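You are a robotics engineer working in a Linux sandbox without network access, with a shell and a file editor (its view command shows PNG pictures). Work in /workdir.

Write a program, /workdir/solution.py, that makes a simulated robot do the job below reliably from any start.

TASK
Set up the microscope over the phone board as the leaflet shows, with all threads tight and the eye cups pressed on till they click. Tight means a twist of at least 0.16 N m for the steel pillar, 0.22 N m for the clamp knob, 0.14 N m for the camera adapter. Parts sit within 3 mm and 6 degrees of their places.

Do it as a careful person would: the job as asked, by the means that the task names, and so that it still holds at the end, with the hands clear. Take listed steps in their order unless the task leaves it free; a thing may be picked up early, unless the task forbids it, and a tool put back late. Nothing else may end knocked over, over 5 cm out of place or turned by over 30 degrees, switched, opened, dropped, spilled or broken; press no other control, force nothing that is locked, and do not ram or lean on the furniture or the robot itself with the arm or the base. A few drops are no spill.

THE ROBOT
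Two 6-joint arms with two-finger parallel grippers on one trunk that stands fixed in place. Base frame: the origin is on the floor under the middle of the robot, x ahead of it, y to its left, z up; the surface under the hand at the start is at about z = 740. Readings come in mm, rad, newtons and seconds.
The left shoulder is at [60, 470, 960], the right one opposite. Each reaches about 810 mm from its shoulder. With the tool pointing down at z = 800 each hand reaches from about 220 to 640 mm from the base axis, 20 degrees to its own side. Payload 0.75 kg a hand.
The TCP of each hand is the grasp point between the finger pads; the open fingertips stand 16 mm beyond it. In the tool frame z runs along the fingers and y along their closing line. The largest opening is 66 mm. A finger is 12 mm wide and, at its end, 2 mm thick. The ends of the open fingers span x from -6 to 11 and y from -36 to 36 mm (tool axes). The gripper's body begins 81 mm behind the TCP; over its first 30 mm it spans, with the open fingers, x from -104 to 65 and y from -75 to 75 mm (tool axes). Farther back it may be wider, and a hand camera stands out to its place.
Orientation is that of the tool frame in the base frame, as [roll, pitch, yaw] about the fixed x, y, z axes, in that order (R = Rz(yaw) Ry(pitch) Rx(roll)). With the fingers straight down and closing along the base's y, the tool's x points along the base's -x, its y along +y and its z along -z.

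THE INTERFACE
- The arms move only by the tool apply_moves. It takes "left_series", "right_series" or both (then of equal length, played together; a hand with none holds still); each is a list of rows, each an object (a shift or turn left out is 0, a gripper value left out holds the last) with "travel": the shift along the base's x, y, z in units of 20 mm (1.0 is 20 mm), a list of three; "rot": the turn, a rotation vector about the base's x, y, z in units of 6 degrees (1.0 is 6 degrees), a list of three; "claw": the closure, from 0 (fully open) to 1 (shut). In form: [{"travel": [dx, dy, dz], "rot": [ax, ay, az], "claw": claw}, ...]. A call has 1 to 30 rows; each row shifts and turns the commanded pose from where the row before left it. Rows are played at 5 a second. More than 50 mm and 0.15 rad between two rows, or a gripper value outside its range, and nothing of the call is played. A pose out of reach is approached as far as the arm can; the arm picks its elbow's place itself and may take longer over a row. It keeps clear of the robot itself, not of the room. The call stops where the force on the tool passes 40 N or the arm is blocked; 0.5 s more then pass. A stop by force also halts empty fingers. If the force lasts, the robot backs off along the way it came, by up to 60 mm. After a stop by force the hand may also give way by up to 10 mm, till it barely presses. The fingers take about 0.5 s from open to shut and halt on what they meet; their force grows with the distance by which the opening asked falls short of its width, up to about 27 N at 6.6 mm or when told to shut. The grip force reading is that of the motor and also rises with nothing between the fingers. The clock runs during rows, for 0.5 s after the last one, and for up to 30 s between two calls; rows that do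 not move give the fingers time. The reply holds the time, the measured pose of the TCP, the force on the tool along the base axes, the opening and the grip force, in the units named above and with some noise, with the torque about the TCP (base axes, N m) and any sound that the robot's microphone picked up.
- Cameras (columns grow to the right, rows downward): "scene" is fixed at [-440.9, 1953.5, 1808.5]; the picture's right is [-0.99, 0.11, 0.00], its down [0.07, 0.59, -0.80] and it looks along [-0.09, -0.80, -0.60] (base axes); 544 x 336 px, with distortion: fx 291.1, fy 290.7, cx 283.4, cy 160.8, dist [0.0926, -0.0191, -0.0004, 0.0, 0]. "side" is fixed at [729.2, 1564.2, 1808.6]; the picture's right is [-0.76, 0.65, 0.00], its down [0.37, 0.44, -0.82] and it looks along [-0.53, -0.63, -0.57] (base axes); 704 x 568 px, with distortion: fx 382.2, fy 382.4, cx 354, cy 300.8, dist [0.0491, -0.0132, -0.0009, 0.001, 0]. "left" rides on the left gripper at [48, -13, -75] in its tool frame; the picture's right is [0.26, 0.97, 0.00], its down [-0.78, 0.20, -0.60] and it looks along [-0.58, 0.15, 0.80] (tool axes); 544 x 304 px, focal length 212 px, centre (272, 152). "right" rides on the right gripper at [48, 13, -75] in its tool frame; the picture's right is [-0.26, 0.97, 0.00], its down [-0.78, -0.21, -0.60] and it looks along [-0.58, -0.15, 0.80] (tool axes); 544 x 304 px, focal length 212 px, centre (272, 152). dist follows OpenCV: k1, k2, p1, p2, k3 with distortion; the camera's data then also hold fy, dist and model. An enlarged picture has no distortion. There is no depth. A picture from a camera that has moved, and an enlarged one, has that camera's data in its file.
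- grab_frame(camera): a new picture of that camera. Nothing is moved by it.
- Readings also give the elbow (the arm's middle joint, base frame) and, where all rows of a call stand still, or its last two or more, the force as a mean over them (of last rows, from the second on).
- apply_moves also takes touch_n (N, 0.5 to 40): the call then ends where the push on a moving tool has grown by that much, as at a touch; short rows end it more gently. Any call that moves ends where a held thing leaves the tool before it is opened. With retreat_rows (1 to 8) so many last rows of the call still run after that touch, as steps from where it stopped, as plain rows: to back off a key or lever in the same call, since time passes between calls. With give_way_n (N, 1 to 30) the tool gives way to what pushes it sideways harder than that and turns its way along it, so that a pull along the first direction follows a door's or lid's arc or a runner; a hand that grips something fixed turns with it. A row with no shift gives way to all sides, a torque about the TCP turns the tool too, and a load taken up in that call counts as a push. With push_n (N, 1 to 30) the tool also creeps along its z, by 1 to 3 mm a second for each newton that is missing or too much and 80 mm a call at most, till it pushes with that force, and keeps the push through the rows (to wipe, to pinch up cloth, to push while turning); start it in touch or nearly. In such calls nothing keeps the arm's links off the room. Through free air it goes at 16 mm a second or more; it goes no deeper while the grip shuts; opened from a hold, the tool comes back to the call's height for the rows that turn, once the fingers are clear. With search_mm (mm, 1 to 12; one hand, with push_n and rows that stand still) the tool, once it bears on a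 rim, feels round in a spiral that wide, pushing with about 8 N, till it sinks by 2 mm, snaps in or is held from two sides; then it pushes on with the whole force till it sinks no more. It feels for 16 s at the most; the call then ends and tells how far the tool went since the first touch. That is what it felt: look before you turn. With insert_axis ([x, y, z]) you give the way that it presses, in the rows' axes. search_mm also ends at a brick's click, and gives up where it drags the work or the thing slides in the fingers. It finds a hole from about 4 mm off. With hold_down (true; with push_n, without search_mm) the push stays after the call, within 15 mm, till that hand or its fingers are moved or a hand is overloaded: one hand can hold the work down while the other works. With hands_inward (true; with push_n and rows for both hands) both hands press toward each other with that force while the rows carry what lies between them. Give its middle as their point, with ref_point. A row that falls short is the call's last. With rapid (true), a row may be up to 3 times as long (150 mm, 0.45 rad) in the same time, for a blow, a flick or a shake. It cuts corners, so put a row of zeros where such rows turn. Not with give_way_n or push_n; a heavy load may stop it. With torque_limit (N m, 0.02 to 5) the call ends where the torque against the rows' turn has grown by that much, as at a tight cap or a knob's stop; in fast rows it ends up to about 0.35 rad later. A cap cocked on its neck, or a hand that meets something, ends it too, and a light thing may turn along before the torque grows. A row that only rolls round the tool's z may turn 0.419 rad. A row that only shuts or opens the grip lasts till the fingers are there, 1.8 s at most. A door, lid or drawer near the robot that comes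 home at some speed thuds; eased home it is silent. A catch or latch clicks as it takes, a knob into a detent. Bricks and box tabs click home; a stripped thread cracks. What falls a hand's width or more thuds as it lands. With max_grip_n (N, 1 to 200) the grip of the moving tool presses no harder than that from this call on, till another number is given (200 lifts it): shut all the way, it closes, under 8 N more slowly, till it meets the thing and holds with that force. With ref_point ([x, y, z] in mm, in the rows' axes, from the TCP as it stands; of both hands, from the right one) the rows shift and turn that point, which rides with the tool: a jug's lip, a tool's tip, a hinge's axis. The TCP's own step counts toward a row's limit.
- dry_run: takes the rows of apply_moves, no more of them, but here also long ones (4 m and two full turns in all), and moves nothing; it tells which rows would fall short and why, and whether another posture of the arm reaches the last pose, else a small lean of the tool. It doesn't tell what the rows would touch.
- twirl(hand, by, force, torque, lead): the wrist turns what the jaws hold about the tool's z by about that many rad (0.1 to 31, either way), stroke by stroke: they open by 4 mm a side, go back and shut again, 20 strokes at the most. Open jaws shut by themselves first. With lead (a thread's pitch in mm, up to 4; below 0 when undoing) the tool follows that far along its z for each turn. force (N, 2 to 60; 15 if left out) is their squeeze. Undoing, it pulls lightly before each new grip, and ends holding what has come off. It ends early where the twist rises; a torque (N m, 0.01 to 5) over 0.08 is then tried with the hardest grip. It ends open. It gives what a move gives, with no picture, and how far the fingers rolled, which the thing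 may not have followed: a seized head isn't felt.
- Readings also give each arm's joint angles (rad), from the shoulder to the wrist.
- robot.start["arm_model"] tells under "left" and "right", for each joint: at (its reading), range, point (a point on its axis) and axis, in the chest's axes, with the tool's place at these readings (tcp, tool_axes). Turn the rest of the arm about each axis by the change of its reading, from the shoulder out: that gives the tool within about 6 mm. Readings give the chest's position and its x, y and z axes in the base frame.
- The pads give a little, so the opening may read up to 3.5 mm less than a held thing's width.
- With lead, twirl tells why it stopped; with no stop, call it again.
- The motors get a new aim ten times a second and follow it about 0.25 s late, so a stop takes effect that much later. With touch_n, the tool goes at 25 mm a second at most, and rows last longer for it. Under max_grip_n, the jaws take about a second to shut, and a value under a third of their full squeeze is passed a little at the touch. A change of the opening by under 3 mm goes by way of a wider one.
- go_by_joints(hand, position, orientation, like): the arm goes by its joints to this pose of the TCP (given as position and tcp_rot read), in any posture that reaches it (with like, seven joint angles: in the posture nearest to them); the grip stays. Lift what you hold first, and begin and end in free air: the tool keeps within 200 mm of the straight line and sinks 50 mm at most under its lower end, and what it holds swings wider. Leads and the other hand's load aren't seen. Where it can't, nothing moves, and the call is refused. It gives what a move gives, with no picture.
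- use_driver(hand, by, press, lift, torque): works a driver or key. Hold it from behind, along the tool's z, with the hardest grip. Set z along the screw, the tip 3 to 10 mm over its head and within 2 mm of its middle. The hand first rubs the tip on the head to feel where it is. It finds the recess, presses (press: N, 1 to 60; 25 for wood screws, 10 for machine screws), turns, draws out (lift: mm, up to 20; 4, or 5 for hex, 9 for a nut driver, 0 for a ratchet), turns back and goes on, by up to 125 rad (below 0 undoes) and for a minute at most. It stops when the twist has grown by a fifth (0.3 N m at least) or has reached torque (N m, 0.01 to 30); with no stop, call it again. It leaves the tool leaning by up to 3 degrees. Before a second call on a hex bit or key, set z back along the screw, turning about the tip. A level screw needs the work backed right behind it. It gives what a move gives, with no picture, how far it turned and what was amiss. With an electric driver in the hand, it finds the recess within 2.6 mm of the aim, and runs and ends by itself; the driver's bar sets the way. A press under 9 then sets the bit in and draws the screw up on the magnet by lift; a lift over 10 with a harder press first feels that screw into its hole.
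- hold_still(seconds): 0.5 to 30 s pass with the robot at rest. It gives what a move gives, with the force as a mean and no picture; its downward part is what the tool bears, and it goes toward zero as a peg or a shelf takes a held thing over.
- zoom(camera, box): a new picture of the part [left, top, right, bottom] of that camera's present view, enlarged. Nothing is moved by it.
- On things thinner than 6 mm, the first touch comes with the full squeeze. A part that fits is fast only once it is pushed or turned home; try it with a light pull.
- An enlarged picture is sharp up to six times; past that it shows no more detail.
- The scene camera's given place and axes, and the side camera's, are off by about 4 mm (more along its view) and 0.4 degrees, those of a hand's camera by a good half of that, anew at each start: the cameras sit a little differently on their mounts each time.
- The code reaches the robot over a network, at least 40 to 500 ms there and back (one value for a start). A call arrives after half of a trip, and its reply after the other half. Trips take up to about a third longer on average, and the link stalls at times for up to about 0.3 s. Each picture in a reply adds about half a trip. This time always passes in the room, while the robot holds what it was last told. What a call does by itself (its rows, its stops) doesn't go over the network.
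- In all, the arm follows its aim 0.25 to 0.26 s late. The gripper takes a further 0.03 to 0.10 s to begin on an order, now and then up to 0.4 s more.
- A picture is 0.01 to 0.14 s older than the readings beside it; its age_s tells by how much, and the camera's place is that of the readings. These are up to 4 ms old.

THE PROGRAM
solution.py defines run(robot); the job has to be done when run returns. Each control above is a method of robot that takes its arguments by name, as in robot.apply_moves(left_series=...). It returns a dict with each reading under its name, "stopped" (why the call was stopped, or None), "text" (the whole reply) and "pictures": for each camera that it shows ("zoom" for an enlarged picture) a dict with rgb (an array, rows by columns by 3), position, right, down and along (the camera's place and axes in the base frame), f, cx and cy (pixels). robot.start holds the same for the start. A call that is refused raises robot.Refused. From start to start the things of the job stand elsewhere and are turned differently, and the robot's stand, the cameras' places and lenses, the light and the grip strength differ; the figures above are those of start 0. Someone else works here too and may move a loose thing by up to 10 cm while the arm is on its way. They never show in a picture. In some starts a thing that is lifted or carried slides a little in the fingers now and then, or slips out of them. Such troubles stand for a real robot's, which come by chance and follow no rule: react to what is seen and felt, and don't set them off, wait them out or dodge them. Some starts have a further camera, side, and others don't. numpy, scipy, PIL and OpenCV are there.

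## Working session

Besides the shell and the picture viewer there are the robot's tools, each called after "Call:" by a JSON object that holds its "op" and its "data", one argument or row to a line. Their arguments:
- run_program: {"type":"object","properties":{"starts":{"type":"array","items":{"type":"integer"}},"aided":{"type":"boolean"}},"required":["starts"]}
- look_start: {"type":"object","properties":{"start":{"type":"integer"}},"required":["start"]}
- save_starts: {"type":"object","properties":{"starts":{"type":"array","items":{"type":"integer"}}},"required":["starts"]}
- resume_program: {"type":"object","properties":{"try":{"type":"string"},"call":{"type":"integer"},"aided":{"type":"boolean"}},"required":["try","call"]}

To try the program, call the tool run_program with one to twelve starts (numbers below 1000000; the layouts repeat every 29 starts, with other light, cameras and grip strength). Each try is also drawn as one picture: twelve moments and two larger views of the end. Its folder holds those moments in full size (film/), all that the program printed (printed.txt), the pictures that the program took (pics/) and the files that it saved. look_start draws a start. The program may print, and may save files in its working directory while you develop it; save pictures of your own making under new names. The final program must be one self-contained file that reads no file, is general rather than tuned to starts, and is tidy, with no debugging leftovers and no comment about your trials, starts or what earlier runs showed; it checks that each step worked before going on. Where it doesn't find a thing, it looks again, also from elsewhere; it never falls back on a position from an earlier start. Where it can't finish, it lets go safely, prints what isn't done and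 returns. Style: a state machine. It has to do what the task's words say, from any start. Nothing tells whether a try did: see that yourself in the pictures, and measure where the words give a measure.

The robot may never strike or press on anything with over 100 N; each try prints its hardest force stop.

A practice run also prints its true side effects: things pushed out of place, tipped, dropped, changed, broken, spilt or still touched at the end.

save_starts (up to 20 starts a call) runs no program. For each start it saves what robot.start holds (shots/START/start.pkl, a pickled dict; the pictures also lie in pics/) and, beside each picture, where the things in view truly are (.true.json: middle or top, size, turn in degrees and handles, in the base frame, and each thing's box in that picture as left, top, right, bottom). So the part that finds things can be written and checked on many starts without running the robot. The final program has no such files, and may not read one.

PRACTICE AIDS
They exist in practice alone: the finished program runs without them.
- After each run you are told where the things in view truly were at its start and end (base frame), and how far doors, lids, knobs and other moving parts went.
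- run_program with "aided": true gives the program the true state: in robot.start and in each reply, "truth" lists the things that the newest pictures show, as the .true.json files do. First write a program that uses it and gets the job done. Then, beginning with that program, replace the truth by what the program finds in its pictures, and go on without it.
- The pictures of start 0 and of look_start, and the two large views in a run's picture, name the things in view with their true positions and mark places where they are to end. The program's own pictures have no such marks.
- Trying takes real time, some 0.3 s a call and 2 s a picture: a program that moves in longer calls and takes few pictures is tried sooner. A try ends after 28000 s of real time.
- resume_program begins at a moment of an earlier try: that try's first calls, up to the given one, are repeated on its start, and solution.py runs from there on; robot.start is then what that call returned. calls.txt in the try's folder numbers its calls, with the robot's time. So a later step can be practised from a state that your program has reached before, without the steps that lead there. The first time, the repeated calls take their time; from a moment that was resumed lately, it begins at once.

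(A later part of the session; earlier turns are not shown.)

```bash
cd /workdir && cat src/80_skills.py
```

```text
# --------------------------------------------------------------------------
# Skills: looking, taking, fitting, screwing
# --------------------------------------------------------------------------

class Lost(Trouble):
    """A thing is not where it was thought to be."""


class Grip:
    """A part between the fingers, at the pose T in the tool frame."""

    def __init__(self, thing, hold, T):
        self.thing, self.hold, self.T, self.weight = thing, hold, T, WEIGHTS.get(thing.name, 0.3)

    def balls(self):
        patches = self.thing.shape.patches[::3]
        return np.c_[apply(self.T, patches[:, :3] - 2 * patches[:, 3:6]), np.full(len(patches), 3.0)]


class Eyes:
    """Measures poses with a hand's camera. They come out in that arm's own reckoning,
    so what is left of its calibration errors cancels."""

    LITTLE, ENOUGH = 10, 30

    def __init__(self, scene):
        self.scene = scene

    def on_table(self, arm, thing):
        picture = arm.snap(thing.corners(14))
        seen = Thing(thing.name, thing.T)
        fit = Fit([picture], [seen], [looseness(seen, 3.5, 5.0)], [t for t in self.scene.things if t is not thing])
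        fit.run()
        note("table", thing.name, fit.share(seen), offset(thing.T, seen.T) * D6, fit=fit)  # DEV
        if fit.share(seen) < 0.5:
            raise Lost(f"the {thing.name} is not where it was")
        thing.T = seen.T
        return thing.T

    def in_hand(self, arm, picture):
        """Measures how the part sits between the fingers, where it may have slid or swung."""
        grip, best = arm.held, (0.0, None)
        others = [t for t in self.scene.things if t is not grip.thing]
        for slack, swing in ((1, 0), (3, 0), (3, 18), (3, -18), (3, 40), (3, -40), (3, 65), (3, -65)):
            pad = picture.tool @ grip.hold.pad
            seen = Body(grip.thing.shape, pad @ turn_y(swing * DEG) @ inv(grip.hold.pad) @ grip.T)
            cov = np.diag((np.array([1.5 * slack, 0.4, 1.5 * slack, DEG, 3 * DEG * slack, 1.2 * DEG]) ** 2))
            fit = Fit([picture], [seen], [Unknown(pad, cov, [seen])], others)
            fit.run()
            T = unspun(grip.thing, inv(picture.tool) @ seen.T, grip.T)
            note("hand", grip.thing.name, slack, swing, fit.share(seen), offset(grip.T, T) * D6, "open", arm.opening, fit=fit)  # DEV
            if fit.share(seen) > best[0] + 0.04:
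                best = fit.share(seen), T
            if best[0] > (0.68 if slack == 1 else 0.56):
                break
        if best[0] < 0.45:
            raise Trouble(f"the {grip.thing.name} is not seen in the hand")
        grip.T = best[1]

    def on_stand(self, arm, picture, thing, play, certain=False, swing=0.0):
        """Fits the picture to the stand, with each part within its play and the swivels within `swing`
        degrees more, and lets the stand follow what was seen. Returns one thing's pose for this arm and
        its pose on its host. Too little showing of it or, where it is `certain` to be there, of the
        whole stand, counts as a loss."""
        camera, scene = picture.T, self.scene
        stand = {t: Body(t.shape, t.T) for t in scene.stand()}
        others = [stand.get(t, t) for t in scene.things if not (arm.held and t is arm.held.thing)]
        picture.blockers = self.blockers(arm)
        about, movers = pose(p=picture.tool[:3, 3]), {}
        for mover in [t for t in stand if t is thing or t.name in PLAY]:
            riders = [stand[t] for t in stand if mover in t.chain()]
            if mover is thing or sum(picture.outline(rider, others)[3].sum() for rider in riders) > 3:
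                turns = swing * (1 + SWIVELS.index(mover.name)) if mover.name in SWIVELS else 0
                cov = (play if mover is thing else PLAY[mover.name]) + spread(0, 0, 0, turns)
                movers[mover] = Unknown(mover.T, cov, riders)
                for host in set(mover.chain()[1:]) & set(movers):
                    movers[host].children.append(movers[mover])
        unknowns = [Unknown(about, spread(1.5, 1.2, 0.3, 0.5), [picture])] + list(movers.values())
        if thing is scene.base and play[0, 0] > 4:
            unknowns.append(unknowns.pop(0))
        fit, seen = Fit([picture], list(stand.values()), unknowns, others), stand[thing]
        if play[0, 0] > 50:
            fit.glance(0)
        fit.run()
        T, change = unspun(thing, seen.T, movers[thing].start), camera @ inv(picture.T)
        note("stand", thing.name, fit.share(seen), fit.share(*stand.values()), "of %.0f" % fit.support.get(id(seen), (0, 0))[1], "arm", offset(thing.T, change @ thing.T) * D6, "play", offset(movers[thing].start, T) * D6, "swivel", np.array([offset(u.start, u.T)[5] / DEG for t, u in movers.items() if t.name in SWIVELS]), fit=fit)  # DEV
        picture.T = camera
        if (fit.share(*stand.values()) if certain else fit.share(seen)) < 0.45:
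            raise Lost(f"the {thing.name} is not where it was")
        for mover, unknown in movers.items():
            if mover is scene.base or mover.name in PLAY:
                scene.follow(mover, offset(unknown.start, unknown.T))
        scene.slide(change, about[:3, 3], 0.7)
        return change @ T, thing.host and inv(stand[thing.host].T) @ T

    def track(self, arm, picture, thing):
        """The pose of a part of the stand for this arm, or None where too little shows to tell."""
        play = PLAY.get(thing.name, spread(0.3, 0.3, 0.15, 0.05))
        sight = self.sight(arm, picture.q, *self.scene.stand())
        for swing in (0.0, 4.0) if sight > self.LITTLE else ():
            with contextlib.suppress(Lost):
                return self.on_stand(arm, picture, thing, play, True, swing)[0]
        if sight > self.ENOUGH:
            raise Lost(f"the {thing.name} is not where it was")

    @staticmethod
    def blockers(arm):
        """What rides with the hand's camera, in its axes."""
        back = inv(arm.mount())
        load = [Body(arm.held.thing.shape, back @ arm.held.T, 0.8)] if arm.held else []
        return finger_bodies(back, arm.opening) + load

    def sight(self, arm, q, *things):
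        """How much of the things' edges the hand's camera would show at this posture."""
        others = [t for t in self.scene.things if not (arm.held and t is arm.held.thing)]
        picture = arm.rig.blank(arm.camera(q), self.blockers(arm))
        return sum(picture.outline(thing, others)[3].sum() for thing in things)

    def view(self, arm, things, near, far, margin):
        """A picture of the things from a nearby spot that shows much of each."""
        corners = np.vstack([thing.corners(margin) for thing in things])
        postures = self.scene.viewpoints(arm, corners.mean(0), near, far, arm.opening, 58 * DEG)
        postures = sorted(postures, key=lambda q: norm((q - arm.goal) * LEVERS))[:48:4]
        if not postures:
            raise Lost(f"the {arm.name} arm has nowhere to look at the {things[0].name} from")
        self.scene.go(arm, max(postures, key=lambda q: np.prod([1 + self.sight(arm, q, t) for t in things])))
        return arm.snap(corners)

    def find_stand(self, arm):
        """Measures the whole stand anew, since twisting and pressing shift the base and turn the swivels."""
        base = self.scene.base
        chief = [base] + [t for t in self.scene.stand() if t.name in SWIVELS]
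        for reach in (4.0, 4.0, 15.0, 30.0):
            with contextlib.suppress(Lost):
                picture = self.view(arm, chief, 220, 320, 2 * reach)
                self.on_stand(arm, picture, base, spread(reach, 0.3, 0.1, reach / 2), swing=4.0)
                return self.on_stand(arm, picture, base, spread(1, 0.3, 0.1, 0.5))
        raise Trouble("the base is not where it was")


def unspun(thing, T, like):
    """A round thing's turn about its axis cannot be seen, so it keeps the one it had."""
    return T @ turn_z(-offset(like, T)[5]) if thing.name in ROUND else T


class Hands:
    def __init__(self, scene):
        self.scene, self.eyes = scene, Eyes(scene)

    @staticmethod
    def holds(arm, width):
        return width - 5 < arm.opening < width + 2.5

    def close(self, arm, width):
        arm.fingers(width + 2, 0)
        note("close", arm.opening, width, arm.grip)  # DEV
        if not self.holds(arm, width):
            raise Lost("the fingers did not close on the part")

    def locate(self, arm, thing):
        if not thing.host:
            return self.eyes.on_table(arm, thing)
        return self.eyes.on_stand(arm, arm.snap(thing.corners(20)), thing, spread(1, 2, 1.5, 2))[0]

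    @staticmethod
    def approach(arm, tool, gap):
        """Brings the open hand to a pose that is `gap` over what the part lies on. The last bit of a low
        way is crept, and taken again a little higher if the fingers bear on that."""
        arm.reach(tool @ shift(0, 0, -BACK / 2), 4.0)
        if gap > 4:
            return arm.reach(tool, 1.1, 40)
        tool = shift(0, 0, np.clip(0.3 - gap, 0, 3)) @ tool
        for limit in (1.6, 2.0, 2.5, 5.0):
            arm.reach(tool @ shift(0, 0, -6), 2.0, 40)
            try:
                arm.slide(tool, 14)
                note("crept", gap, (arm.tool() - tool)[:3, 3], arm.miss(), arm.force)  # DEV
                if arm.miss() < limit:
                    return
                arm.correct(0.25)
            except Blocked:
                tool = shift(0, 0, 1) @ tool
        raise Blocked(f"something is in the {arm.name} hand's way")

    def seize(self, leg):
        """Closes the hand on the part where it is, and returns that pose."""
        arm, thing, grasp = leg.arm, leg.thing, leg.pick @ leg.hold.T
        self.scene.go(arm, arm.solve(thing.T @ grasp @ shift(0, 0, -BACK)), leg.hold.opening)
        T = self.locate(arm, thing)
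        middles, radii = arm.balls(arm.solve(T @ grasp)[None], leg.hold.opening)
        floor = apply(T, thing.shape.skin[:, :3])[:, 2].min() if leg.source.shallow else TABLE
        self.approach(arm, T @ grasp, (middles[..., 2] - radii).min() - floor)
        self.close(arm, leg.hold.width)
        held = inv(arm.tool()) @ T @ leg.pick
        held[1, 3] -= (held @ leg.hold.T @ leg.hold.pad)[1, 3]
        arm.held = Grip(thing, leg.hold, held)
        return T

    def take(self, leg):
        arm, thing = leg.arm, leg.thing
        self.seize(leg)
        self.scene.mount(thing, None, None)
        thing.turned, thing.twists = 0.0, []
        arm.slide(leg.source.lifted(leg.source.rise + 25) @ arm.tool(arm.goal), 45)
        note("lifted lag", (arm.goal - arm.q) * 1000, arm.force)  # DEV
        self.look_at_load(arm)

    def look_at_load(self, arm, picture=None):
        grip = arm.held
        picture = picture or arm.snap(Body(grip.thing.shape, arm.tool() @ grip.T).corners(6))
        if not self.holds(arm, grip.hold.width):
            raise Lost(f"the {grip.thing.name} slipped out")
        self.eyes.in_hand(arm, picture)

    def look(self, leg):
        """Measures the held part and its place in one picture."""
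        arm, place = leg.arm, leg.target
        mouth = apply(place.T, list(itertools.product((-32, 32), (-32, 32), (place.rise - 22, place.rise))))
        picture = arm.snap(np.vstack([mouth, Body(leg.thing.shape, arm.tool() @ arm.held.T).corners(5)]))
        self.look_at_load(arm, picture)
        host = self.eyes.track(arm, picture, place.host) if place.host else None
        leg.goal = leg.sighted = leg.sighted if host is None else host @ place.seat @ leg.put

    def hover(self, leg):
        """Brings the part over its place, by way of a spot from which the camera sees that place."""
        arm, place = leg.arm, leg.target
        above = place.lifted(place.rise + 16) @ place.T @ leg.put @ inv(arm.held.T)
        back = unit((arm.mount()[:3, 2] @ above[:3, :3].T) * (-1, -1, 0))
        spots = arm.solve(np.array([pose(p=d * (apply(turn_z(a * DEG), back) + 0.2 * UP)) @ above for d, a in (
            (0, 0), (30, 0), (45, 70), (45, -70), (60, 0), (80, 70), (80, -70), (125, 80), (125, -80))]))
        usable = (leeway(spots) > 0.1) & (self.scene.room(arm, spots) > 6)
        sights = np.array([self.eyes.sight(arm, q, place.host) if place.host else 0 for q in spots]) * usable
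        spot = np.argmax(sights >= min(0.6 * sights.max(), 40))
        note("sights", sights)  # DEV
        if place.host and self.eyes.sight(arm, spots[spot], *self.scene.stand()) < self.eyes.ENOUGH:
            self.eyes.find_stand(arm)
        leg.sighted = place.T @ leg.put
        self.scene.go(arm, spots[spot])
        self.look(leg)
        if spot:
            self.scene.go(arm, self.way_in(leg)[0])
            self.look_at_load(arm)
        self.way_in(leg)

    def way_in(self, leg):
        """The postures over, at and in the part's place, as the part now sits in the hand."""
        arm, place = leg.arm, leg.target
        way = arm.solve(np.array([place.lifted(height) @ leg.tool(0) for height in (place.rise + 16, place.rise, 0)]))
        leg.gap = self.scene.gaps(*arm.balls(way, leg.hold.width + 2), self.scene.obstacles(leg.thing)).min()
        if leeway(way).min() < -0.03 or leg.gap < (-3.5 if place.host else -10):
            leg.tries += 2
            raise Trouble(f"the {leg.thing.name} sits badly in the hand")
        return way

    @staticmethod
    def lower(leg):
        """Sets the part down on the table, or as low as the fingers let it."""
        bottom = shift(0, 0, max(-leg.gap, 0)) @ leg.tool(0)
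        leg.arm.reach(shift(0, 0, 4) @ bottom, 2.5)
        with contextlib.suppress(Blocked):
            leg.arm.slide(shift(0, 0, -1.5) @ bottom, 12)

    def insert(self, leg):
        """Feels the part into its place. Where it bears on the rim, it is lifted and tried a little aside."""
        arm, place = leg.arm, leg.target
        for k in range(6 if place.shallow else 12):
            side = 0.65 * np.sqrt(max(k - 1, 0)) * np.array([np.cos(2.4 * k), np.sin(2.4 * k)]) * (not place.shallow)
            leg.goal = leg.goal @ shift(*side, 0)
            self.descend(leg)
            note("try", k, side, leg.foot())  # DEV
            if self.lay(leg) if place.shallow else self.feed(leg, 6 + 4 * (k > 5)):
                return
            arm.slide(leg.tool(place.rise + 13), 35)
            arm.sync()
            self.look(leg)
        raise Trouble(f"the {leg.thing.name} does not go in")

    @staticmethod
    def descend(leg):
        """Comes down to just over the rim in steps, each of which takes out some of the last one's miss."""
        for height in (8, 4.5, 2, 5, 2, 5, 2):
            leg.arm.slide(leg.tool(leg.target.rise + height), 30)
            leg.arm.correct(0.4)
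            if height < 3 and norm(leg.foot()[:2]) < 1.2:
                break

    def lay(self, leg):
        """Lowers a flat part between its rims, as far as the fingers let it, and sees whether it got there."""
        overhang = max(0.5 - leg.gap, 0)
        with contextlib.suppress(Blocked):
            leg.arm.slide(leg.tool(overhang - 2), 10)
        self.look(leg)
        foot = leg.foot()
        note("  lay", foot, overhang, leg.arm.force)  # DEV
        return abs(foot[:2]).max() < 0.55 + 0.2 * leg.target.rise and foot[2] < 0.4 + leg.target.rise / 2 + overhang

    def feed(self, leg, most):
        """Moves the part down its axis, giving way to the sides. Where it is held up, the hand pushes
        harder, on the rim with a little over `most` newtons; tells whether the part got home."""
        arm, place, force = leg.arm, leg.target, 0.0
        height, bottom, deep = place.rise, place.catch, place.rise - 5
        for _ in range(16):
            step = 16 if height < deep else 2
            try:
                arm.slide(leg.tool(max(height - step, bottom - 1)), 8 + step,
                          push=-force * leg.goal[:3, 2] if force else None)
            except Blocked:
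                force += 3.5
            before, height = height, leg.foot()[2]
            note("  feed", force, leg.foot(), offset(leg.goal, arm.tool() @ arm.held.T)[3:] / DEG, arm.force, arm.opening)  # DEV
            if not self.holds(arm, leg.hold.width):
                raise Lost(f"the {leg.thing.name} slipped out")
            sinks = height < before - 0.4 * min(step, 3)
            if (force and sinks) or height < deep:
                leg.comply()
            if sinks:
                force = min(force, 3.5)
            elif force > 3 and height < bottom + min(2.5, 0.5 + (place.rise - bottom) / 3):
                return True
            elif force > (10 if height < deep else most):
                return False
            else:
                force += 3.5
        return False

    def press(self, leg, heard):
        """Presses the part on, harder each time, till the robot has heard more clicks than before."""
        for force in (5, 9, 13):
            if leg.arm.rig.clicks > heard:
                break
            leg.arm.slide(leg.tool(0), 12, push=-force * leg.goal[:3, 2])
            note("press", force, leg.foot(), leg.arm.force, leg.arm.rig.clicks)  # DEV
        return leg.arm.rig.clicks > heard

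    def align(self, leg):
        """Grips the head and moves it, with the focus arm, to where it belongs over the base."""
        arm, head, force = leg.arm, leg.thing, 0.0
        correction = inv(head.T) @ leg.target.T
        leg.goal = self.seize(leg) @ correction
        arm.held.weight = 0.0
        for _ in range(14):
            arm.slide(leg.tool(0), 20, push=force * leg.goal[:3, 1])
            miss = leg.foot()[1]
            note("  align", force, leg.foot(), offset(leg.goal, arm.tool() @ arm.held.T)[3:] / DEG, arm.force)  # DEV
            if abs(miss) < 0.4:
                break
            force = np.clip(force * (force * miss < 0) - np.clip(0.7 * miss, -1.5, 1.5), -8, 8)
        self.let_go(leg)

    def let_go(self, leg):
        """Eases off, opens and draws back."""
        arm, grip = leg.arm, leg.arm.held
        here = arm.tool()
        grip.thing.T, arm.held = here @ grip.T, None
        arm.fingers(grip.hold.opening)
        arm.slide(here @ shift(0, 0, -BACK), 50)

    def withdraw(self, leg):
        """Draws a carried part out of its place, or the open hand off the part."""
        arm = leg.arm
        if self.carries(leg):
            foot = leg.foot()
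            if norm(foot[:2]) < 15 and foot[2] < leg.target.rise + 14:
                tops = [leg.target.lifted(leg.target.rise + more - foot[2]) @ arm.tool() for more in (16, 10, 4)]
                arm.slide(next((top for top in tops if leeway(arm.solve(top)) > -0.05), tops[-1]), 35)
            return
        if arm.held and not leg.thing.host:
            leg.thing.T = arm.tool() @ arm.held.T
        arm.held = None
        arm.fingers(leg.hold.opening)
        if leg.thing.shape.distance(apply(inv(leg.thing.T) @ arm.tool(), [TIP * UP]))[0] < 12:
            with contextlib.suppress(Trouble):
                arm.slide(arm.tool() @ shift(0, 0, -BACK), 50)

    def carries(self, leg):
        return bool(leg.arm.held) and not leg.thing.host and self.holds(leg.arm, leg.hold.width)


class Screwing:
    """Turns a part in by swinging the whole hand round its axis, stroke by stroke. The joints'
    friction shows in the twist that is read, so the twist counts from what the free turns gave."""

    PIECE, PROBE = 33 * DEG, 11 * DEG

    def __init__(self, hands, leg):
        self.hands, self.leg, self.arm, self.scene = hands, leg, leg.arm, hands.scene
        self.thing, self.lead = leg.thing, leg.target.pitch / (2 * np.pi)
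        self.mount()
        on, back = swings(self.scene, self.arm, leg.thing, leg.hold, leg.goal, leg.target.catch)
        self.low, self.high = -min(on[0], 170 * DEG), min(back[0], 170 * DEG)
        note("sweep", self.low / DEG, self.high / DEG)  # DEV
        if self.high - self.low < 30 * DEG:
            raise Trouble(f"there is no room to turn the {leg.thing.name}")

    def mount(self):
        self.scene.mount(self.thing, self.leg.target.host, self.leg.target.seat @ shift(0, 0, self.height))

    def grasp(self, angle, height):
        return self.leg.goal @ shift(0, 0, height) @ turn_z(angle) @ self.leg.hold.T

    @property
    def angle(self):
        return heading(inv(self.leg.goal) @ self.arm.tool() @ inv(self.leg.hold.T))

    @property
    def height(self):
        return max(self.leg.target.catch - self.lead * self.thing.turned, 0)

    def rise(self, k):
        """By how much the k-th twist from the end exceeds that of the free turns near its angle."""
        if len(self.thing.twists) < 10:
            return 0.0
        angles, twists, heights = np.array(self.thing.twists).T
        free = np.flatnonzero(heights[:-3] > 0.2)
        near = free[np.argsort(abs(angles[free] - angles[-k]))[:max(6, len(free) // 3)]]
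        return twists[-k] - np.median(twists[near])

    def homeward(self):
        """A small shift against the swing of the focus arm, if the thread rides on that."""
        for host in self.leg.target.host.chain():
            if host.name == "focus arm":
                return host.T[:3, 1] * np.clip(45 * heading(host.seat), -2, 2)
        return np.zeros(3)

    def tight(self):
        """Whether the twist is well over the one asked for, or has been over it time and again."""
        rises = np.array([self.rise(k) for k in range(1, 11)]) / self.leg.target.twist
        return (rises[:3].min() > 0.6 and rises[:3].mean() > 1.35) or (rises > 1.15).sum() > 3

    def stroke(self):
        """One swing in pieces, short ones where the twist rises; tells whether the part is tight."""
        arm, leg = self.arm, self.leg
        start, first, done = inv(leg.goal) @ arm.tool(), self.angle, 0.0
        way = inv(leg.goal)[:3, :3] @ self.homeward()
        while first - done > self.low + 3 * DEG:
            left = first - done - self.low
            piece = left / np.ceil(left / (self.PROBE if self.rise(1) > 0.55 * leg.target.twist else self.PIECE))
            path = arm.solve(np.array([leg.goal @ pose(p=way * min(a, 1) - self.lead * a * UP) @ turn_z(-a) @ start
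                                       for a in done + np.linspace(0, piece, 10)]))
            arm.follow(arm.timed(path, 150), push=-2.5 * UP)
            done, self.thing.turned = done + piece, self.thing.turned + piece
            lever = (arm.tool() - leg.goal)[:3, 3] / 1000
            self.thing.twists.append((first - done, arm.moment[2] + np.cross(lever, arm.force)[2], self.height))
            note("  piece %.0f at %.0f twist %.2f rise %.2f" % (self.thing.turned / DEG, (first - done) / DEG, self.thing.twists[-1][1], self.rise(1)), (arm.tool() - arm.tool(arm.goal))[:3, 3], arm.opening)  # DEV
            if self.tight():
                return True
            if not self.hands.holds(arm, leg.hold.width):
                break
        return False

    def regrip(self):
        """Lets go, swings back, finds the axis again and closes on it."""
        arm, leg, thing = self.arm, self.leg, self.leg.thing
        arm.held = None
        self.mount()
        arm.fingers(leg.hold.width + 14)
        path = arm.solve(np.array([self.grasp(a, self.height) for a in np.linspace(self.angle, self.high, 30)]))
        arm.follow(arm.timed(path, 230))
        with contextlib.suppress(Lost):
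            own, seat = self.hands.eyes.on_stand(arm, arm.snap(thing.corners(25)), thing, spread(0.3, 1.2, 0.1, 0.01),
                                                 swing=1.5)
            note("height", self.height, (inv(leg.target.seat) @ seat)[2, 3], truth(thing.name))  # DEV
            leg.goal = leg.goal @ shift(*apply(inv(leg.goal) @ own, leg.hold.point)[:2], 0)
        arm.reach(self.grasp(self.high, self.height), 2.0)
        self.hands.close(arm, leg.hold.width)
        point = apply(leg.goal, leg.hold.point + self.height * UP)
        leg.goal = pose(p=-apply(inv(arm.tool()), point)[1] * arm.tool()[:3, 1] * (1, 1, 0)) @ leg.goal
        arm.held = Grip(thing, leg.hold, inv(arm.tool()) @ leg.goal @ shift(0, 0, self.height))
        arm.held.weight = 0.0

    def run(self):
        most = max(self.leg.target.catch / self.lead, self.thing.turned - 2 * np.pi) + 4 * np.pi
        self.arm.held.weight *= 0.5
        while not self.stroke():
            if self.thing.turned > most:
                raise Trouble(f"the {self.leg.thing.name} does not get tight")
            self.regrip()
```

```bash
cd /workdir && cat src/90_job.py
```

```text
# --------------------------------------------------------------------------
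# The job
# --------------------------------------------------------------------------

class Step:
    """One part of the leaflet: `on` is the number of the step that brings its host, or None for the base."""

    def __init__(self, name, on, seat, rise, **fastening):
        self.name, self.on, self.seat, self.rise, self.fastening = name, on, seat, rise, fastening
        self.thing, self.done, self.fast = None, False, False


def leaflet():
    return [
        Step("stage mat", None, shift(STAGE_X, 0, PLATE), 3),
        Step("phone board", 0, shift(0, 0, 8), 1.2),
        Step("spot lamp", None, shift(STAGE_X, SOCKET_Y, SOCKET_FLOOR) @ turn_z(-90 * DEG), 15.3),
        Step("spot lamp", None, shift(STAGE_X, -SOCKET_Y, SOCKET_FLOOR) @ turn_z(90 * DEG), 15.3),
        Step("steel pillar", None, shift(STUD_X, 0, PLATE), 14.2, catch=6.3, pitch=1.5, twist=0.16),
        Step("red collar", 4, shift(0, 0, 95.3), 64),
        Step("focus arm", 4, shift(0, 0, 120.3), 39),
        Step("brass washer", 4, shift(0, 0, 160.3), 12.7),
        Step("clamp knob", 4, shift(0, 0, 165.3), 8.5, catch=6.9, pitch=1.25, twist=0.22),
        Step("microscope head", 6, shift(RING_X, 0, -26), 44),
        Step("camera adapter", 9, shift(PORT_X, 0, 110), 8.2, catch=4.2, pitch=1.5, twist=0.14),
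        Step("blue camera", 10, shift(0, 0, 14), 20),
        Step("eyepiece", 9, TUBES[0] @ shift(0, 0, -23), 23),
        Step("eyepiece", 9, TUBES[1] @ shift(0, 0, -23), 23),
        Step("eye cup", 12, shift(0, 0, 44), 6, click=True),
        Step("eye cup", 13, shift(0, 0, 44), 6, click=True),
    ]


HEAD, ADAPTER = 9, 10


class Job:
    """A state machine: each state is a method that returns the name of the next one."""

    PATIENCE = 7

    def __init__(self, robot):
        self.rig, self.scene, self.steps = Rig(robot), Scene(), leaflet()
        self.planner, self.hands = Planner(self.rig, self.scene), Hands(self.scene)
        self.state, self.calibration, self.bare, self.step, self.leg = "find_base", None, None, None, None
        self.edges, self.cleared, self.alignments, self.mishaps, self.clicks = None, False, 0, 0, 0

    def run(self):
        while self.state:
            self.advance()

    def advance(self):
        try:
            self.state = getattr(self, self.state)()
        except Trouble as trouble:
            print(f"In the state '{self.state}': {trouble}.")
            note("TROUBLE", self.state, trouble)  # DEV
            self.mishaps += 1
            if self.mishaps > self.PATIENCE:
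                self.state = {"give_up": "finish", "finish": None}.get(self.state, "give_up")
            elif self.leg and self.state != "finish":
                self.state = "recover"

    def find_base(self):
        rig, scene, arm = self.rig, self.scene, self.rig.right
        scene.blocks = [block((185, -900, 700), (900, 900, 915)), block((680, -900, 700), (1000, 900, 1030)),
                        block((-200, -900, 700), (1000, -610, 1600))]
        for each in rig.arms:
            each.sync()
        for spot in ((480, -110), (440, -250), (440, 20), (560, -110)):
            scene.go(arm, self.nearest_view(arm, scene.viewpoints(arm, np.r_[spot, TABLE], 310, 370, OPEN)), OPEN)
            picture = arm.snap()
            start = picture.T
            for _, T, _ in Search([picture], [], np.array([185.0, -700.0])).candidates("base", RESTS["base"], lambda cells: cells[..., 0] < 700, 4):
                self.scene.base, picture.T = Thing("base", T), start
                self.calibration = Calibration(rig, self.scene.base)
                if self.calibration.learn(arm, picture):
                    return "calibrate"
        raise Trouble("the base was not found")

    @staticmethod
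    def nearest_view(arm, postures):
        if not len(postures):
            raise Trouble(f"the {arm.name} arm has nowhere to look from")
        return min(postures, key=lambda q: norm((q - arm.goal) * LEVERS) + 1500 * arm.camera(q)[2, 2])

    def calibrate(self):
        scene, calibration = self.scene, self.calibration
        for arm in self.rig.arms:
            for _ in range(14):
                postures = scene.viewpoints(arm, self.scene.base.middle, 240, 380, OPEN, 55 * DEG)
                scene.go(arm, calibration.most_telling(arm, postures), OPEN)
                calibration.learn(arm, arm.snap(self.scene.base.corners(10 if calibration.count(arm) > 2 else 45)))
                if calibration.count(arm, fingers=True) < 2:
                    calibration.learn_fingers(arm, arm.snap(box=[136, 40, 408, 192]))
                if calibration.count(arm) >= 7:
                    break
            else:
                raise Trouble(f"the {arm.name} arm could not be calibrated")
            note(arm.name, arm.errors[:6] / DEG, arm.errors[6:12], arm.errors[12:] / DEG, self.scene.base.T[:2, 3], heading(self.scene.base.T) / DEG)  # DEV
        scene.things = [scene.base]
        return "survey"

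    def scan(self, cells):
        """Pictures that between them show these cells of the table."""
        pictures, left = [], np.ones(len(cells), bool)
        for arm in sorted(self.rig.arms, key=lambda each: each.parked):
            other = [each for each in self.rig.arms if each is not arm][0]
            own = np.linalg.norm(cells - arm.shoulder, axis=1) < np.linalg.norm(cells - other.shoulder, axis=1) + 60
            lens = self.rig.blank(EYE, finger_bodies(inv(arm.mount()), 0), 152)
            for _ in range(8):
                wanted = cells[left & own]
                if not len(wanted):
                    break
                targets = wanted[self.scene.random.choice(len(wanted), 4)]
                postures = np.vstack([self.scene.viewpoints(arm, t, 280, 400, 0, 45 * DEG, 22 * DEG)[:40] for t in targets])
                shown = [self.shown(lens, arm.camera(q), cells) for q in postures]
                gains = [(s & left).sum() - norm((q - arm.goal) * LEVERS) / 150 for s, q in zip(shown, postures)]
                if not shown or not (shown[np.argmax(gains)] & left & own).any():
                    break
                self.scene.go(arm, postures[np.argmax(gains)], 0)
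                pictures += [arm.snap(box=[u, 0, u + 272, 152]) for u in (0, 272)]
                left &= ~shown[np.argmax(gains)]
                note("scan", arm.name, left.sum(), (left & own).sum())  # DEV
                if (left & own).sum() < 0.02 * len(cells):
                    break
        return pictures

    @staticmethod
    def shown(lens, camera, cells):
        good = np.ones(len(cells), bool)
        for points in (cells, cells + 40 * UP):
            local = apply(inv(camera), points)
            pixels = lens.project(local)
            good &= (local[:, 2] > 50) & lens.inside(pixels, 8) & (lens.sample(lens.clear * 1.0, pixels[:, None] / 2)[:, 0, 0] > 0.9)
        return good & (np.linalg.norm(local, axis=1) < 520) & (unit(camera[:3, 3] - cells)[:, 2] > 0.6)

    def look_for(self, names, where, fallen=False):
        """Scans that part of the table for the named things; returns those found and the search."""
        cells = table_grid(35, (215, -660), (740, 450)).reshape(-1, 3)
        pictures = self.scan(cells[where(cells)])
        save_survey(pictures)  # DEV
        search = Search(pictures, self.scene.things, self.edges, fallen)
        least = max(0.52 - 0.03 * self.mishaps, 0.43)
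        return search.find(names, lambda cells: where(cells) & (cells[..., 0] < 800), least), search

    def survey(self):
        scene = self.scene
        missing = Counter([step.name for step in self.steps] + ["leaflet", "lamp holder"])
        missing -= Counter(thing.name for thing in scene.things)
        found, search = self.look_for(list(missing.elements()), lambda cells: cells[..., 0] > 0)
        scene.things, self.edges = scene.things + found, search.low
        missing -= Counter(thing.name for thing in found)
        if set(missing) & set(HOLDS) or ("leaflet" in missing and not self.mishaps):
            raise Trouble("not yet found: " + ", ".join(missing))
        scene.blocks = search.blocks() + scene.blocks[1:2] * ("leaflet" in missing)
        self.bare = search.cells[cv2.erode(search.bare.astype(np.uint8), np.ones((13, 13))) > 0][::3]
        self.bare, self.mishaps = self.bare[(self.bare[:, :2] > self.edges + 35).all(1)], 0
        note("blocks", [np.r_[b.shape.low[:2], b.shape.high[:2]].astype(int).tolist() for b in self.scene.blocks])  # DEV
        return "clear"

    def loose(self):
        """The parts that still lie on the table."""
        return [thing for thing in self.scene.things if thing.name in HOLDS and not thing.host]

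    def in_the_way(self, thing, built):
        """The part that has to be moved now so that this one can be taken when its turn comes."""
        def cost(obstacles):
            return self.planner.costs(thing, Place(thing.T), obstacles).min()
        names, around = [step.name for step in self.steps], self.scene.obstacles(thing)
        turn, others = names.index(thing.name), [other for other in self.loose() if other is not thing]
        gone = [other for other in others if names.index(other.name) <= turn]
        later = cost([body for body in around if body not in gone] + built[:turn])
        others.sort(key=lambda other: norm(other.middle - thing.middle))
        for k, mover in enumerate([thing] + others[:4] if later > 7 else []):
            if cost([body for body in around if body not in others[:k]]) + 6 < later:
                return mover

    def layout(self):
        """Each step's part where the leaflet has it."""
        built = []
        for step in self.steps:
            built.append(Thing(step.name, (self.scene.base if step.on is None else built[step.on]).T @ step.seat))
        return built

    def clear(self):
        """Moves parts aside that the growing stand or a neighbour would put out of reach."""
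        built = self.layout()
        for thing in self.loose():
            mover = self.in_the_way(thing, built)
            if mover:
                self.step = next(step for step in self.steps if step.name == mover.name and not step.done)
                target = Place(self.step.seat, built[self.step.on] if self.step.on is not None else self.scene.base,
                               self.step.rise)
                away = np.min([np.linalg.norm(self.bare - T[:3, 3], axis=1) for T in (thing.T, built[4].T)], axis=0)
                cost, self.leg = self.planner.plan(mover, Place(mover.T), target, self.bare[away > 190], False)
                if np.isfinite(cost):
                    note(*self.leg.info, "aside for", thing.name)  # DEV
                    return "take"
        self.cleared = True
        return "plan"

    def place_of(self, step):
        host = self.scene.base if step.on is None else self.steps[step.on].thing
        return Place(step.seat, host, step.rise, **step.fastening)

    def plan(self):
        """Chooses the next carry."""
        steps, self.leg = [step for step in self.steps if not step.done], None
        limit = 1.5 if self.steps[ADAPTER].done and not self.steps[ADAPTER + 1].done else 8.0 if steps else 2.1
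        if self.steps[ADAPTER].done and self.alignments < 5 and self.astray() > limit + 0.2 * self.alignments:
            return "align"
        if not steps:
            return "finish"
        if not self.cleared:
            return "clear"
        steps = [step for step in steps if step.name == steps[0].name]
        free = [t for t in self.scene.named(steps[0].name) if not any(t is step.thing for step in self.steps)]
        pairs = [(step, step.thing) for step in steps if step.thing] or list(itertools.product(steps, free))
        ways = [self.way(*pair) for pair in pairs]
        costs = [cost + self.sequel(*pair, pairs) for (cost, _), pair in zip(ways, pairs)]
        self.step = pairs[np.argmin(costs)][0]
        if not np.isfinite(min(costs)):
            self.planner.daring += 1
            raise Trouble(f"no way was found to bring the {self.step.name} to its place")
        self.leg = ways[np.argmin(costs)][1]
        self.step.thing = self.leg.thing
        note(*self.leg.info)  # DEV
        return "seize" if self.engaged(self.step, self.leg.thing) else "take"

    def way(self, step, thing):
        source = Place(thing.seat, thing.host, step.rise) if thing.host else Place(thing.T)
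        return self.planner.plan(thing, source, self.place_of(step), self.bare, self.engaged(step, thing) or None)

    def sequel(self, step, thing, pairs):
        """The cost of bringing a part's twin to the other place, once this one is built in."""
        for other_step, twin in pairs:
            if other_step is not step and twin is not thing:
                last = thing.T
                self.scene.mount(thing, self.place_of(step).host, step.seat)
                cost = self.way(other_step, twin)[0]
                thing.T, thing.host, thing.seat = last, None, None
                return min(cost, 100)
        return 0

    def engaged(self, step, thing):
        """Whether the part has been turned into its thread."""
        if not (thing.host and thing.turned):
            return False
        return thing.turned < 4 * np.pi or offset(step.seat, thing.seat)[2] < self.place_of(step).catch - 1.5

    def take(self):
        self.hands.take(self.leg)
        return "hover"

    def seize(self):
        leg = self.leg
        leg.pick = leg.put
        leg.goal = self.hands.seize(leg) @ inv(leg.thing.seat) @ leg.target.seat @ leg.put
        leg.arm.held.weight = 0.0
        return "screw"

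    def hover(self):
        self.hands.hover(self.leg)
        return "put"

    def put(self):
        leg, self.clicks = self.leg, self.rig.clicks
        if not leg.target.host:
            self.hands.lower(leg)
            return "release"
        self.hands.insert(leg)
        self.scene.mount(leg.thing, leg.target.host, leg.target.seat)
        return "screw" if leg.target.twist else "press" if leg.target.click else "release"

    def screw(self):
        Screwing(self.hands, self.leg).run()
        self.leg.fast = True
        return "release"

    def press(self):
        self.leg.fast = self.hands.press(self.leg, self.clicks)
        return "release"

    def release(self):
        leg = self.leg
        self.hands.let_go(leg)
        if not leg.target.host:
            self.hands.eyes.on_table(leg.arm, leg.thing)
            return "plan"
        self.scene.mount(leg.thing, leg.target.host, leg.target.seat)
        return "check"

    def check(self):
        leg, eyes = self.leg, self.hands.eyes
        picture = leg.arm.snap(leg.thing.corners(25))
        if leg.target.twist or leg.target.click:
            eyes.find_stand(leg.arm)
        if not self.judge(eyes.on_stand(leg.arm, picture, leg.thing, spread(1.5, 3, 2, 3))[1]):
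            raise Trouble(f"the {leg.thing.name} does not seem to sit right")
        return "plan"

    def judge(self, seat):
        """Tells whether the part sits in the leg's place. A step is done once its part sits and is fast."""
        leg, step = self.leg, self.step
        miss = offset(leg.target.seat, seat)
        note("CHECK", leg.thing.name, miss * D6, truth(leg.thing.name)[-1:])  # DEV
        sits = (leg.thing.host is leg.target.host and norm(miss[:2]) < 2.8 and -3 < miss[2] < 1.9
                and norm(miss[3:5]) < 4 * DEG and (abs(miss[5]) < 4.5 * DEG or leg.thing.name in SWIVELS))
        if not sits:
            self.scene.mount(leg.thing, leg.thing.host, seat)
        elif leg.target.seat is step.seat and (leg.fast or leg.target.click or self.mishaps > 3):
            step.done, step.fast = True, leg.fast
            self.mishaps = self.alignments = self.planner.daring = 0
        return sits

    def astray(self):
        """How far the head and its eye cups are from their places over the base, at worst."""
        points = [(0, 0, 0), (RING_X / 3, 0, 0)] + [apply(tube, (0, 0, 32)) for tube in TUBES]
        misses = apply(self.steps[HEAD].thing.T, points) - apply(self.layout()[HEAD].T, points)
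        return np.linalg.norm(misses, axis=1).max()

    def align(self):
        head, self.alignments = self.steps[HEAD], self.alignments + 1
        place = Place(inv(self.scene.base.T) @ self.layout()[HEAD].T, self.scene.base)
        self.leg = self.planner.guide(head.thing, place)
        self.hands.align(self.leg)
        for step in (self.steps[head.on], head):
            self.scene.mount(step.thing, step.thing.host, step.seat)
        self.hands.eyes.find_stand(self.leg.arm)
        note("ALIGNED", self.astray(), np.array([heading(t.T) / DEG for t in (self.scene.base, self.steps[6].thing, head.thing)]), truth("focus arm"), truth("microscope head"))  # DEV
        return "plan"

    def recover(self):
        """Gets the hand clear after a mishap. A part that is still held is tried again, and then put
        down to be taken anew; any other is looked for."""
        leg, hands = self.leg, self.hands
        hands.withdraw(leg)
        if hands.carries(leg):
            hands.eyes.find_stand(leg.arm)
            leg.tries += 1
            if leg.tries > 1:
                self.planner.failures.append((leg.arm, leg.goal @ leg.hold.T @ shift(0, 0, -BACK)))
                self.leg = self.planner.aside(leg, self.bare)
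            return "hover"
        self.planner.failures.append((leg.arm, leg.source.T @ leg.pick @ leg.hold.T @ shift(0, 0, -BACK)))
        return "inspect" if leg.thing.host or norm((leg.thing.middle - self.scene.base.middle)[:2]) < 130 else "seek"

    def inspect(self):
        """Takes a second look at a part that should be on the stand."""
        leg, eyes, last = self.leg, self.hands.eyes, self.leg.thing.T
        eyes.find_stand(leg.arm)
        if leg.thing is self.steps[HEAD].thing and self.steps[HEAD].done:
            return "plan"
        if not leg.thing.host and leg.target.host:
            self.scene.mount(leg.thing, leg.target.host, leg.target.seat)
        for play in (spread(1.5, 3, 2, 3), spread(4, 7, 6, 8)) if leg.thing.host else ():
            with contextlib.suppress(Lost):
                self.judge(eyes.on_stand(leg.arm, eyes.view(leg.arm, [leg.thing], 130, 230, 30), leg.thing, play)[1])
                return "plan"
        self.scene.mount(leg.thing, None, None)
        leg.thing.T = last
        return "seek"

    def seek(self):
        """Looks for a part that was moved or has fallen: round its last place first, then all over the table."""
        scene, thing = self.scene, self.leg.thing
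        last, blocks, things = thing.middle[:2], scene.blocks, scene.things
        top = thing.shape.high[2] if thing.shape.high[2] > 85 else 45
        rest = scene.named("board rest") if thing.name == "phone board" else []
        scene.blocks = blocks + [block((-125, -125, 0), (125, 125, top), shift(*last, TABLE))]
        scene.things = [t for t in things if t is not thing and t not in rest]
        try:
            for reach in (150, 220, 1000):
                found = self.look_for([thing.name], lambda cells: np.linalg.norm(cells[..., :2] - last, axis=-1) < reach,
                                      True)[0]
                if found:
                    thing.T, things, self.cleared = found[0].T, scene.things + [thing] + (found[1:] or rest), False
                    return "plan"
        finally:
            scene.blocks, scene.things = blocks, things
        raise Trouble(f"the {thing.name} was not found again")

    def give_up(self):
        """Puts down what is held, if there is a place for it."""
        if self.leg:
            self.hands.withdraw(self.leg)
            if self.hands.carries(self.leg):
                leg = self.planner.aside(self.leg, self.bare)
                self.scene.go(leg.arm, leg.arm.solve(shift(0, 0, 25) @ leg.tool(0)))
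                self.hands.lower(leg)
                self.hands.let_go(leg)
        return "finish"

    def finish(self):
        for arm in self.rig.arms:
            self.scene.park(arm)

    def report(self):
        left = [f"the {step.name} is not in its place" if not step.done else f"the {step.name} may not be fast"
                for step in self.steps if not (step.done and step.fast)]
        if self.steps[ADAPTER].done and self.astray() > 3:
            left.append(f"the head stands {self.astray():.1f} mm off its place")
        print("Not done: " + "; ".join(left) + "." if left else "The microscope is set up.")


def run(robot):
    job = Job(robot)
    job.run()
    job.report()
```

```bash
cd /workdir && cat src/50_scene.py
```

```text
# --------------------------------------------------------------------------
# The scene: what stands where, and ways through it
# --------------------------------------------------------------------------

class Thing(Body):
    """A part of the kit or another known thing. Once mounted, it has the pose `seat` on its `host`."""

    def __init__(self, name, T):
        super().__init__(SHAPES[name], T)
        self.name, self.host, self.seat = name, None, None
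        self.turned, self.twists = 0.0, []

    def chain(self):
        return [self] + (self.host.chain() if self.host else [])


def block(low, high, T=EYE):
    """A space that the arms keep out of."""
    return Body(Shape(1e4).box(low, high, GREY).done(), T)


class Scene:
    FAR = 50.0

    def __init__(self):
        self.base, self.things, self.blocks = None, [], []
        self.trunk = block((-300, -560, 0), (180, 560, 832))
        for y in (470, -470):
            self.trunk.shape.lathe([(100, 832, 940, GREY)], shift(60, y, 0))
        self.random = np.random.default_rng(1)

    def named(self, name):
        return [thing for thing in self.things if thing.name == name]

    def mount(self, thing, host, seat):
        thing.host, thing.seat = host, seat
        for each in sorted(self.things, key=lambda t: len(t.chain())):
            if each.host:
                each.T = each.host.T @ each.seat

    def stand(self):
        """The base and all that is mounted on it, hosts first."""
        return sorted((t for t in self.things if t.chain()[-1] is self.base), key=lambda t: len(t.chain()))

    def follow(self, thing, change):
        """Lets a part of the stand take as much of a small change as its seat allows."""
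        slides = thing.name in ("base", "stage mat", "phone board", "brass washer")
        step = nudge(change * (slides, slides, 0, 0, 0, thing.name not in ROUND))
        thing.T = thing.T @ step
        self.mount(thing, thing.host, thing.host and thing.seat @ step)

    def slide(self, change, point, share):
        """Moves the base over the table by a share of what a change of pose does at a point."""
        moved = pose(p=point + share * (apply(change, point) - point) * (1, 1, 0))
        moved = moved @ turn_z(share * heading(change)) @ pose(p=-point)
        self.base.T = moved @ self.base.T
        self.mount(self.base, None, None)

    def obstacles(self, *without):
        return [self.trunk] + self.blocks + [t for t in self.things if not any(t is w for w in without)]

    def gaps(self, middles, radii, bodies):
        """The least distance of each row of balls to the table and to each of the bodies."""
        radii = np.broadcast_to(radii, middles.shape[:-1])
        gaps = [(middles[..., 2] - radii).min(-1) - TABLE]
        low, high = middles.min((0, 1)) - radii.max() - self.FAR, middles.max((0, 1)) + radii.max() + self.FAR
        for body in bodies:
            if norm(body.middle - np.clip(body.middle, low, high)) < body.shape.size:
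                near = ((middles - body.middle) ** 2).sum(-1) < (body.shape.size + radii + self.FAR) ** 2
                gap = np.full(radii.shape, self.FAR)
                gap[near] = body.shape.distance(apply(inv(body.T), middles[near])) - radii[near]
                gaps.append(gap.min(-1))
        return np.minimum(gaps, self.FAR)

    def room(self, arm, postures, opening=None):
        """For each posture, the free space round the arm and what it holds."""
        load = arm.held and arm.held.balls()
        middles, radii = arm.balls(np.atleast_2d(postures), arm.opening if opening is None else opening, load)
        return self.gaps(middles, radii, self.obstacles(arm.held and arm.held.thing)).min(0)

    def route(self, arm, target, opening=None, margin=22.0):
        """Corners of a free way in joint space from where the arm is to the target."""
        start, opening = arm.goal, max(arm.opening, opening or 0)
        ends = np.array([start, target])
        tight = self.room(arm, ends, opening) - 1.5

        def length(a, b):
            return np.linalg.norm((a - b) * LEVERS, axis=-1)

        def free(a, b):
            way = np.linspace(a, b, int(length(a, b) / 12) + 2)
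            need = np.minimum((tight + growth * length(way[:, None], ends)).min(1), margin)
            return all((self.room(arm, way[part], opening) > need[part]).all()
                       for part in (slice(2, None, 6), slice(None)) if len(way[part]))

        def near(q, reach):
            steps = self.random.normal(size=(14, 6)) * (0.4, 0.4, 0.5, 0.5, 0.5, 0.5) + (0, -0.7, 0, 0, 0, 0)
            exits = arm.solve(np.array([arm.tool(q) @ shift(0, 0, -250 * reach), shift(0, 0, 250 * reach) @ arm.tool(q)]))
            options = np.vstack([exits[abs(exits - q).max(1) < 1], q + reach * steps])
            return [v for v in np.clip(options, LOWEST + 0.1, HIGHEST - 0.1) if free(q, v)]

        for growth in (0.12, 0.05, 0.01):
            if free(start, target):
                return [target]
            firsts, lasts, tried = [start], [target], {(0, 0)}
            for reach in (0.15, 0.3, 0.5, 0.8, 0.4, 1.1):
                firsts, lasts = firsts + near(start, reach), lasts + near(target, reach)
                pairs = sorted(set(itertools.product(range(len(firsts)), range(len(lasts)))) - tried,
                               key=lambda p: (length(start, firsts[p[0]]) + length(firsts[p[0]], lasts[p[1]])
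                                              + length(lasts[p[1]], target)))
                for i, j in pairs[::max(1, len(pairs) // 40)]:
                    tried.add((i, j))
                    if free(firsts[i], lasts[j]):
                        return [firsts[i]] * (i > 0) + [lasts[j]] * (j > 0) + [target]
        raise Trouble(f"there is no free way for the {arm.name} arm")

    def go(self, arm, target, opening=None):
        """Takes the arm to a posture, once the other one is out of the way."""
        for other in arm.rig.arms:
            if other is not arm:
                self.park(other)
        arm.parked = False
        arm.travel(self.route(arm, target, opening), opening)
        arm.sync()

    def park(self, arm):
        if not arm.parked:
            arm.travel(self.route(arm, arm.home))
            arm.sync()
            arm.parked = True

    def viewpoints(self, arm, point, near, far, opening, slant=50 * DEG, above=8 * DEG, margin=22.0):
        """Free postures from which the hand's camera has the point a little above its picture's middle."""
        count, draw = 4000, self.random.uniform
        angles = np.c_[draw(-np.pi, np.pi, count), np.pi - slant * np.sqrt(draw(0, 1, count)), draw(-np.pi, np.pi, count)]
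        cameras = np.tile(EYE, (count, 1, 1))
        cameras[:, :3, :3] = Rotation.from_euler("ZYZ", angles).as_matrix()
        cameras[:, :3, 3] = point - cameras[:, :3, 2] * draw(near, far, (count, 1))
        postures = arm.solve(cameras @ turn_x(-above) @ inv(arm.mount()))
        postures = postures[(leeway(postures) > 0.2) & (abs(postures[:, 3]) < 1.9) & (postures[:, 4] < 1.7)][:400]
        return postures[self.room(arm, postures, opening) > margin] if len(postures) else postures
```

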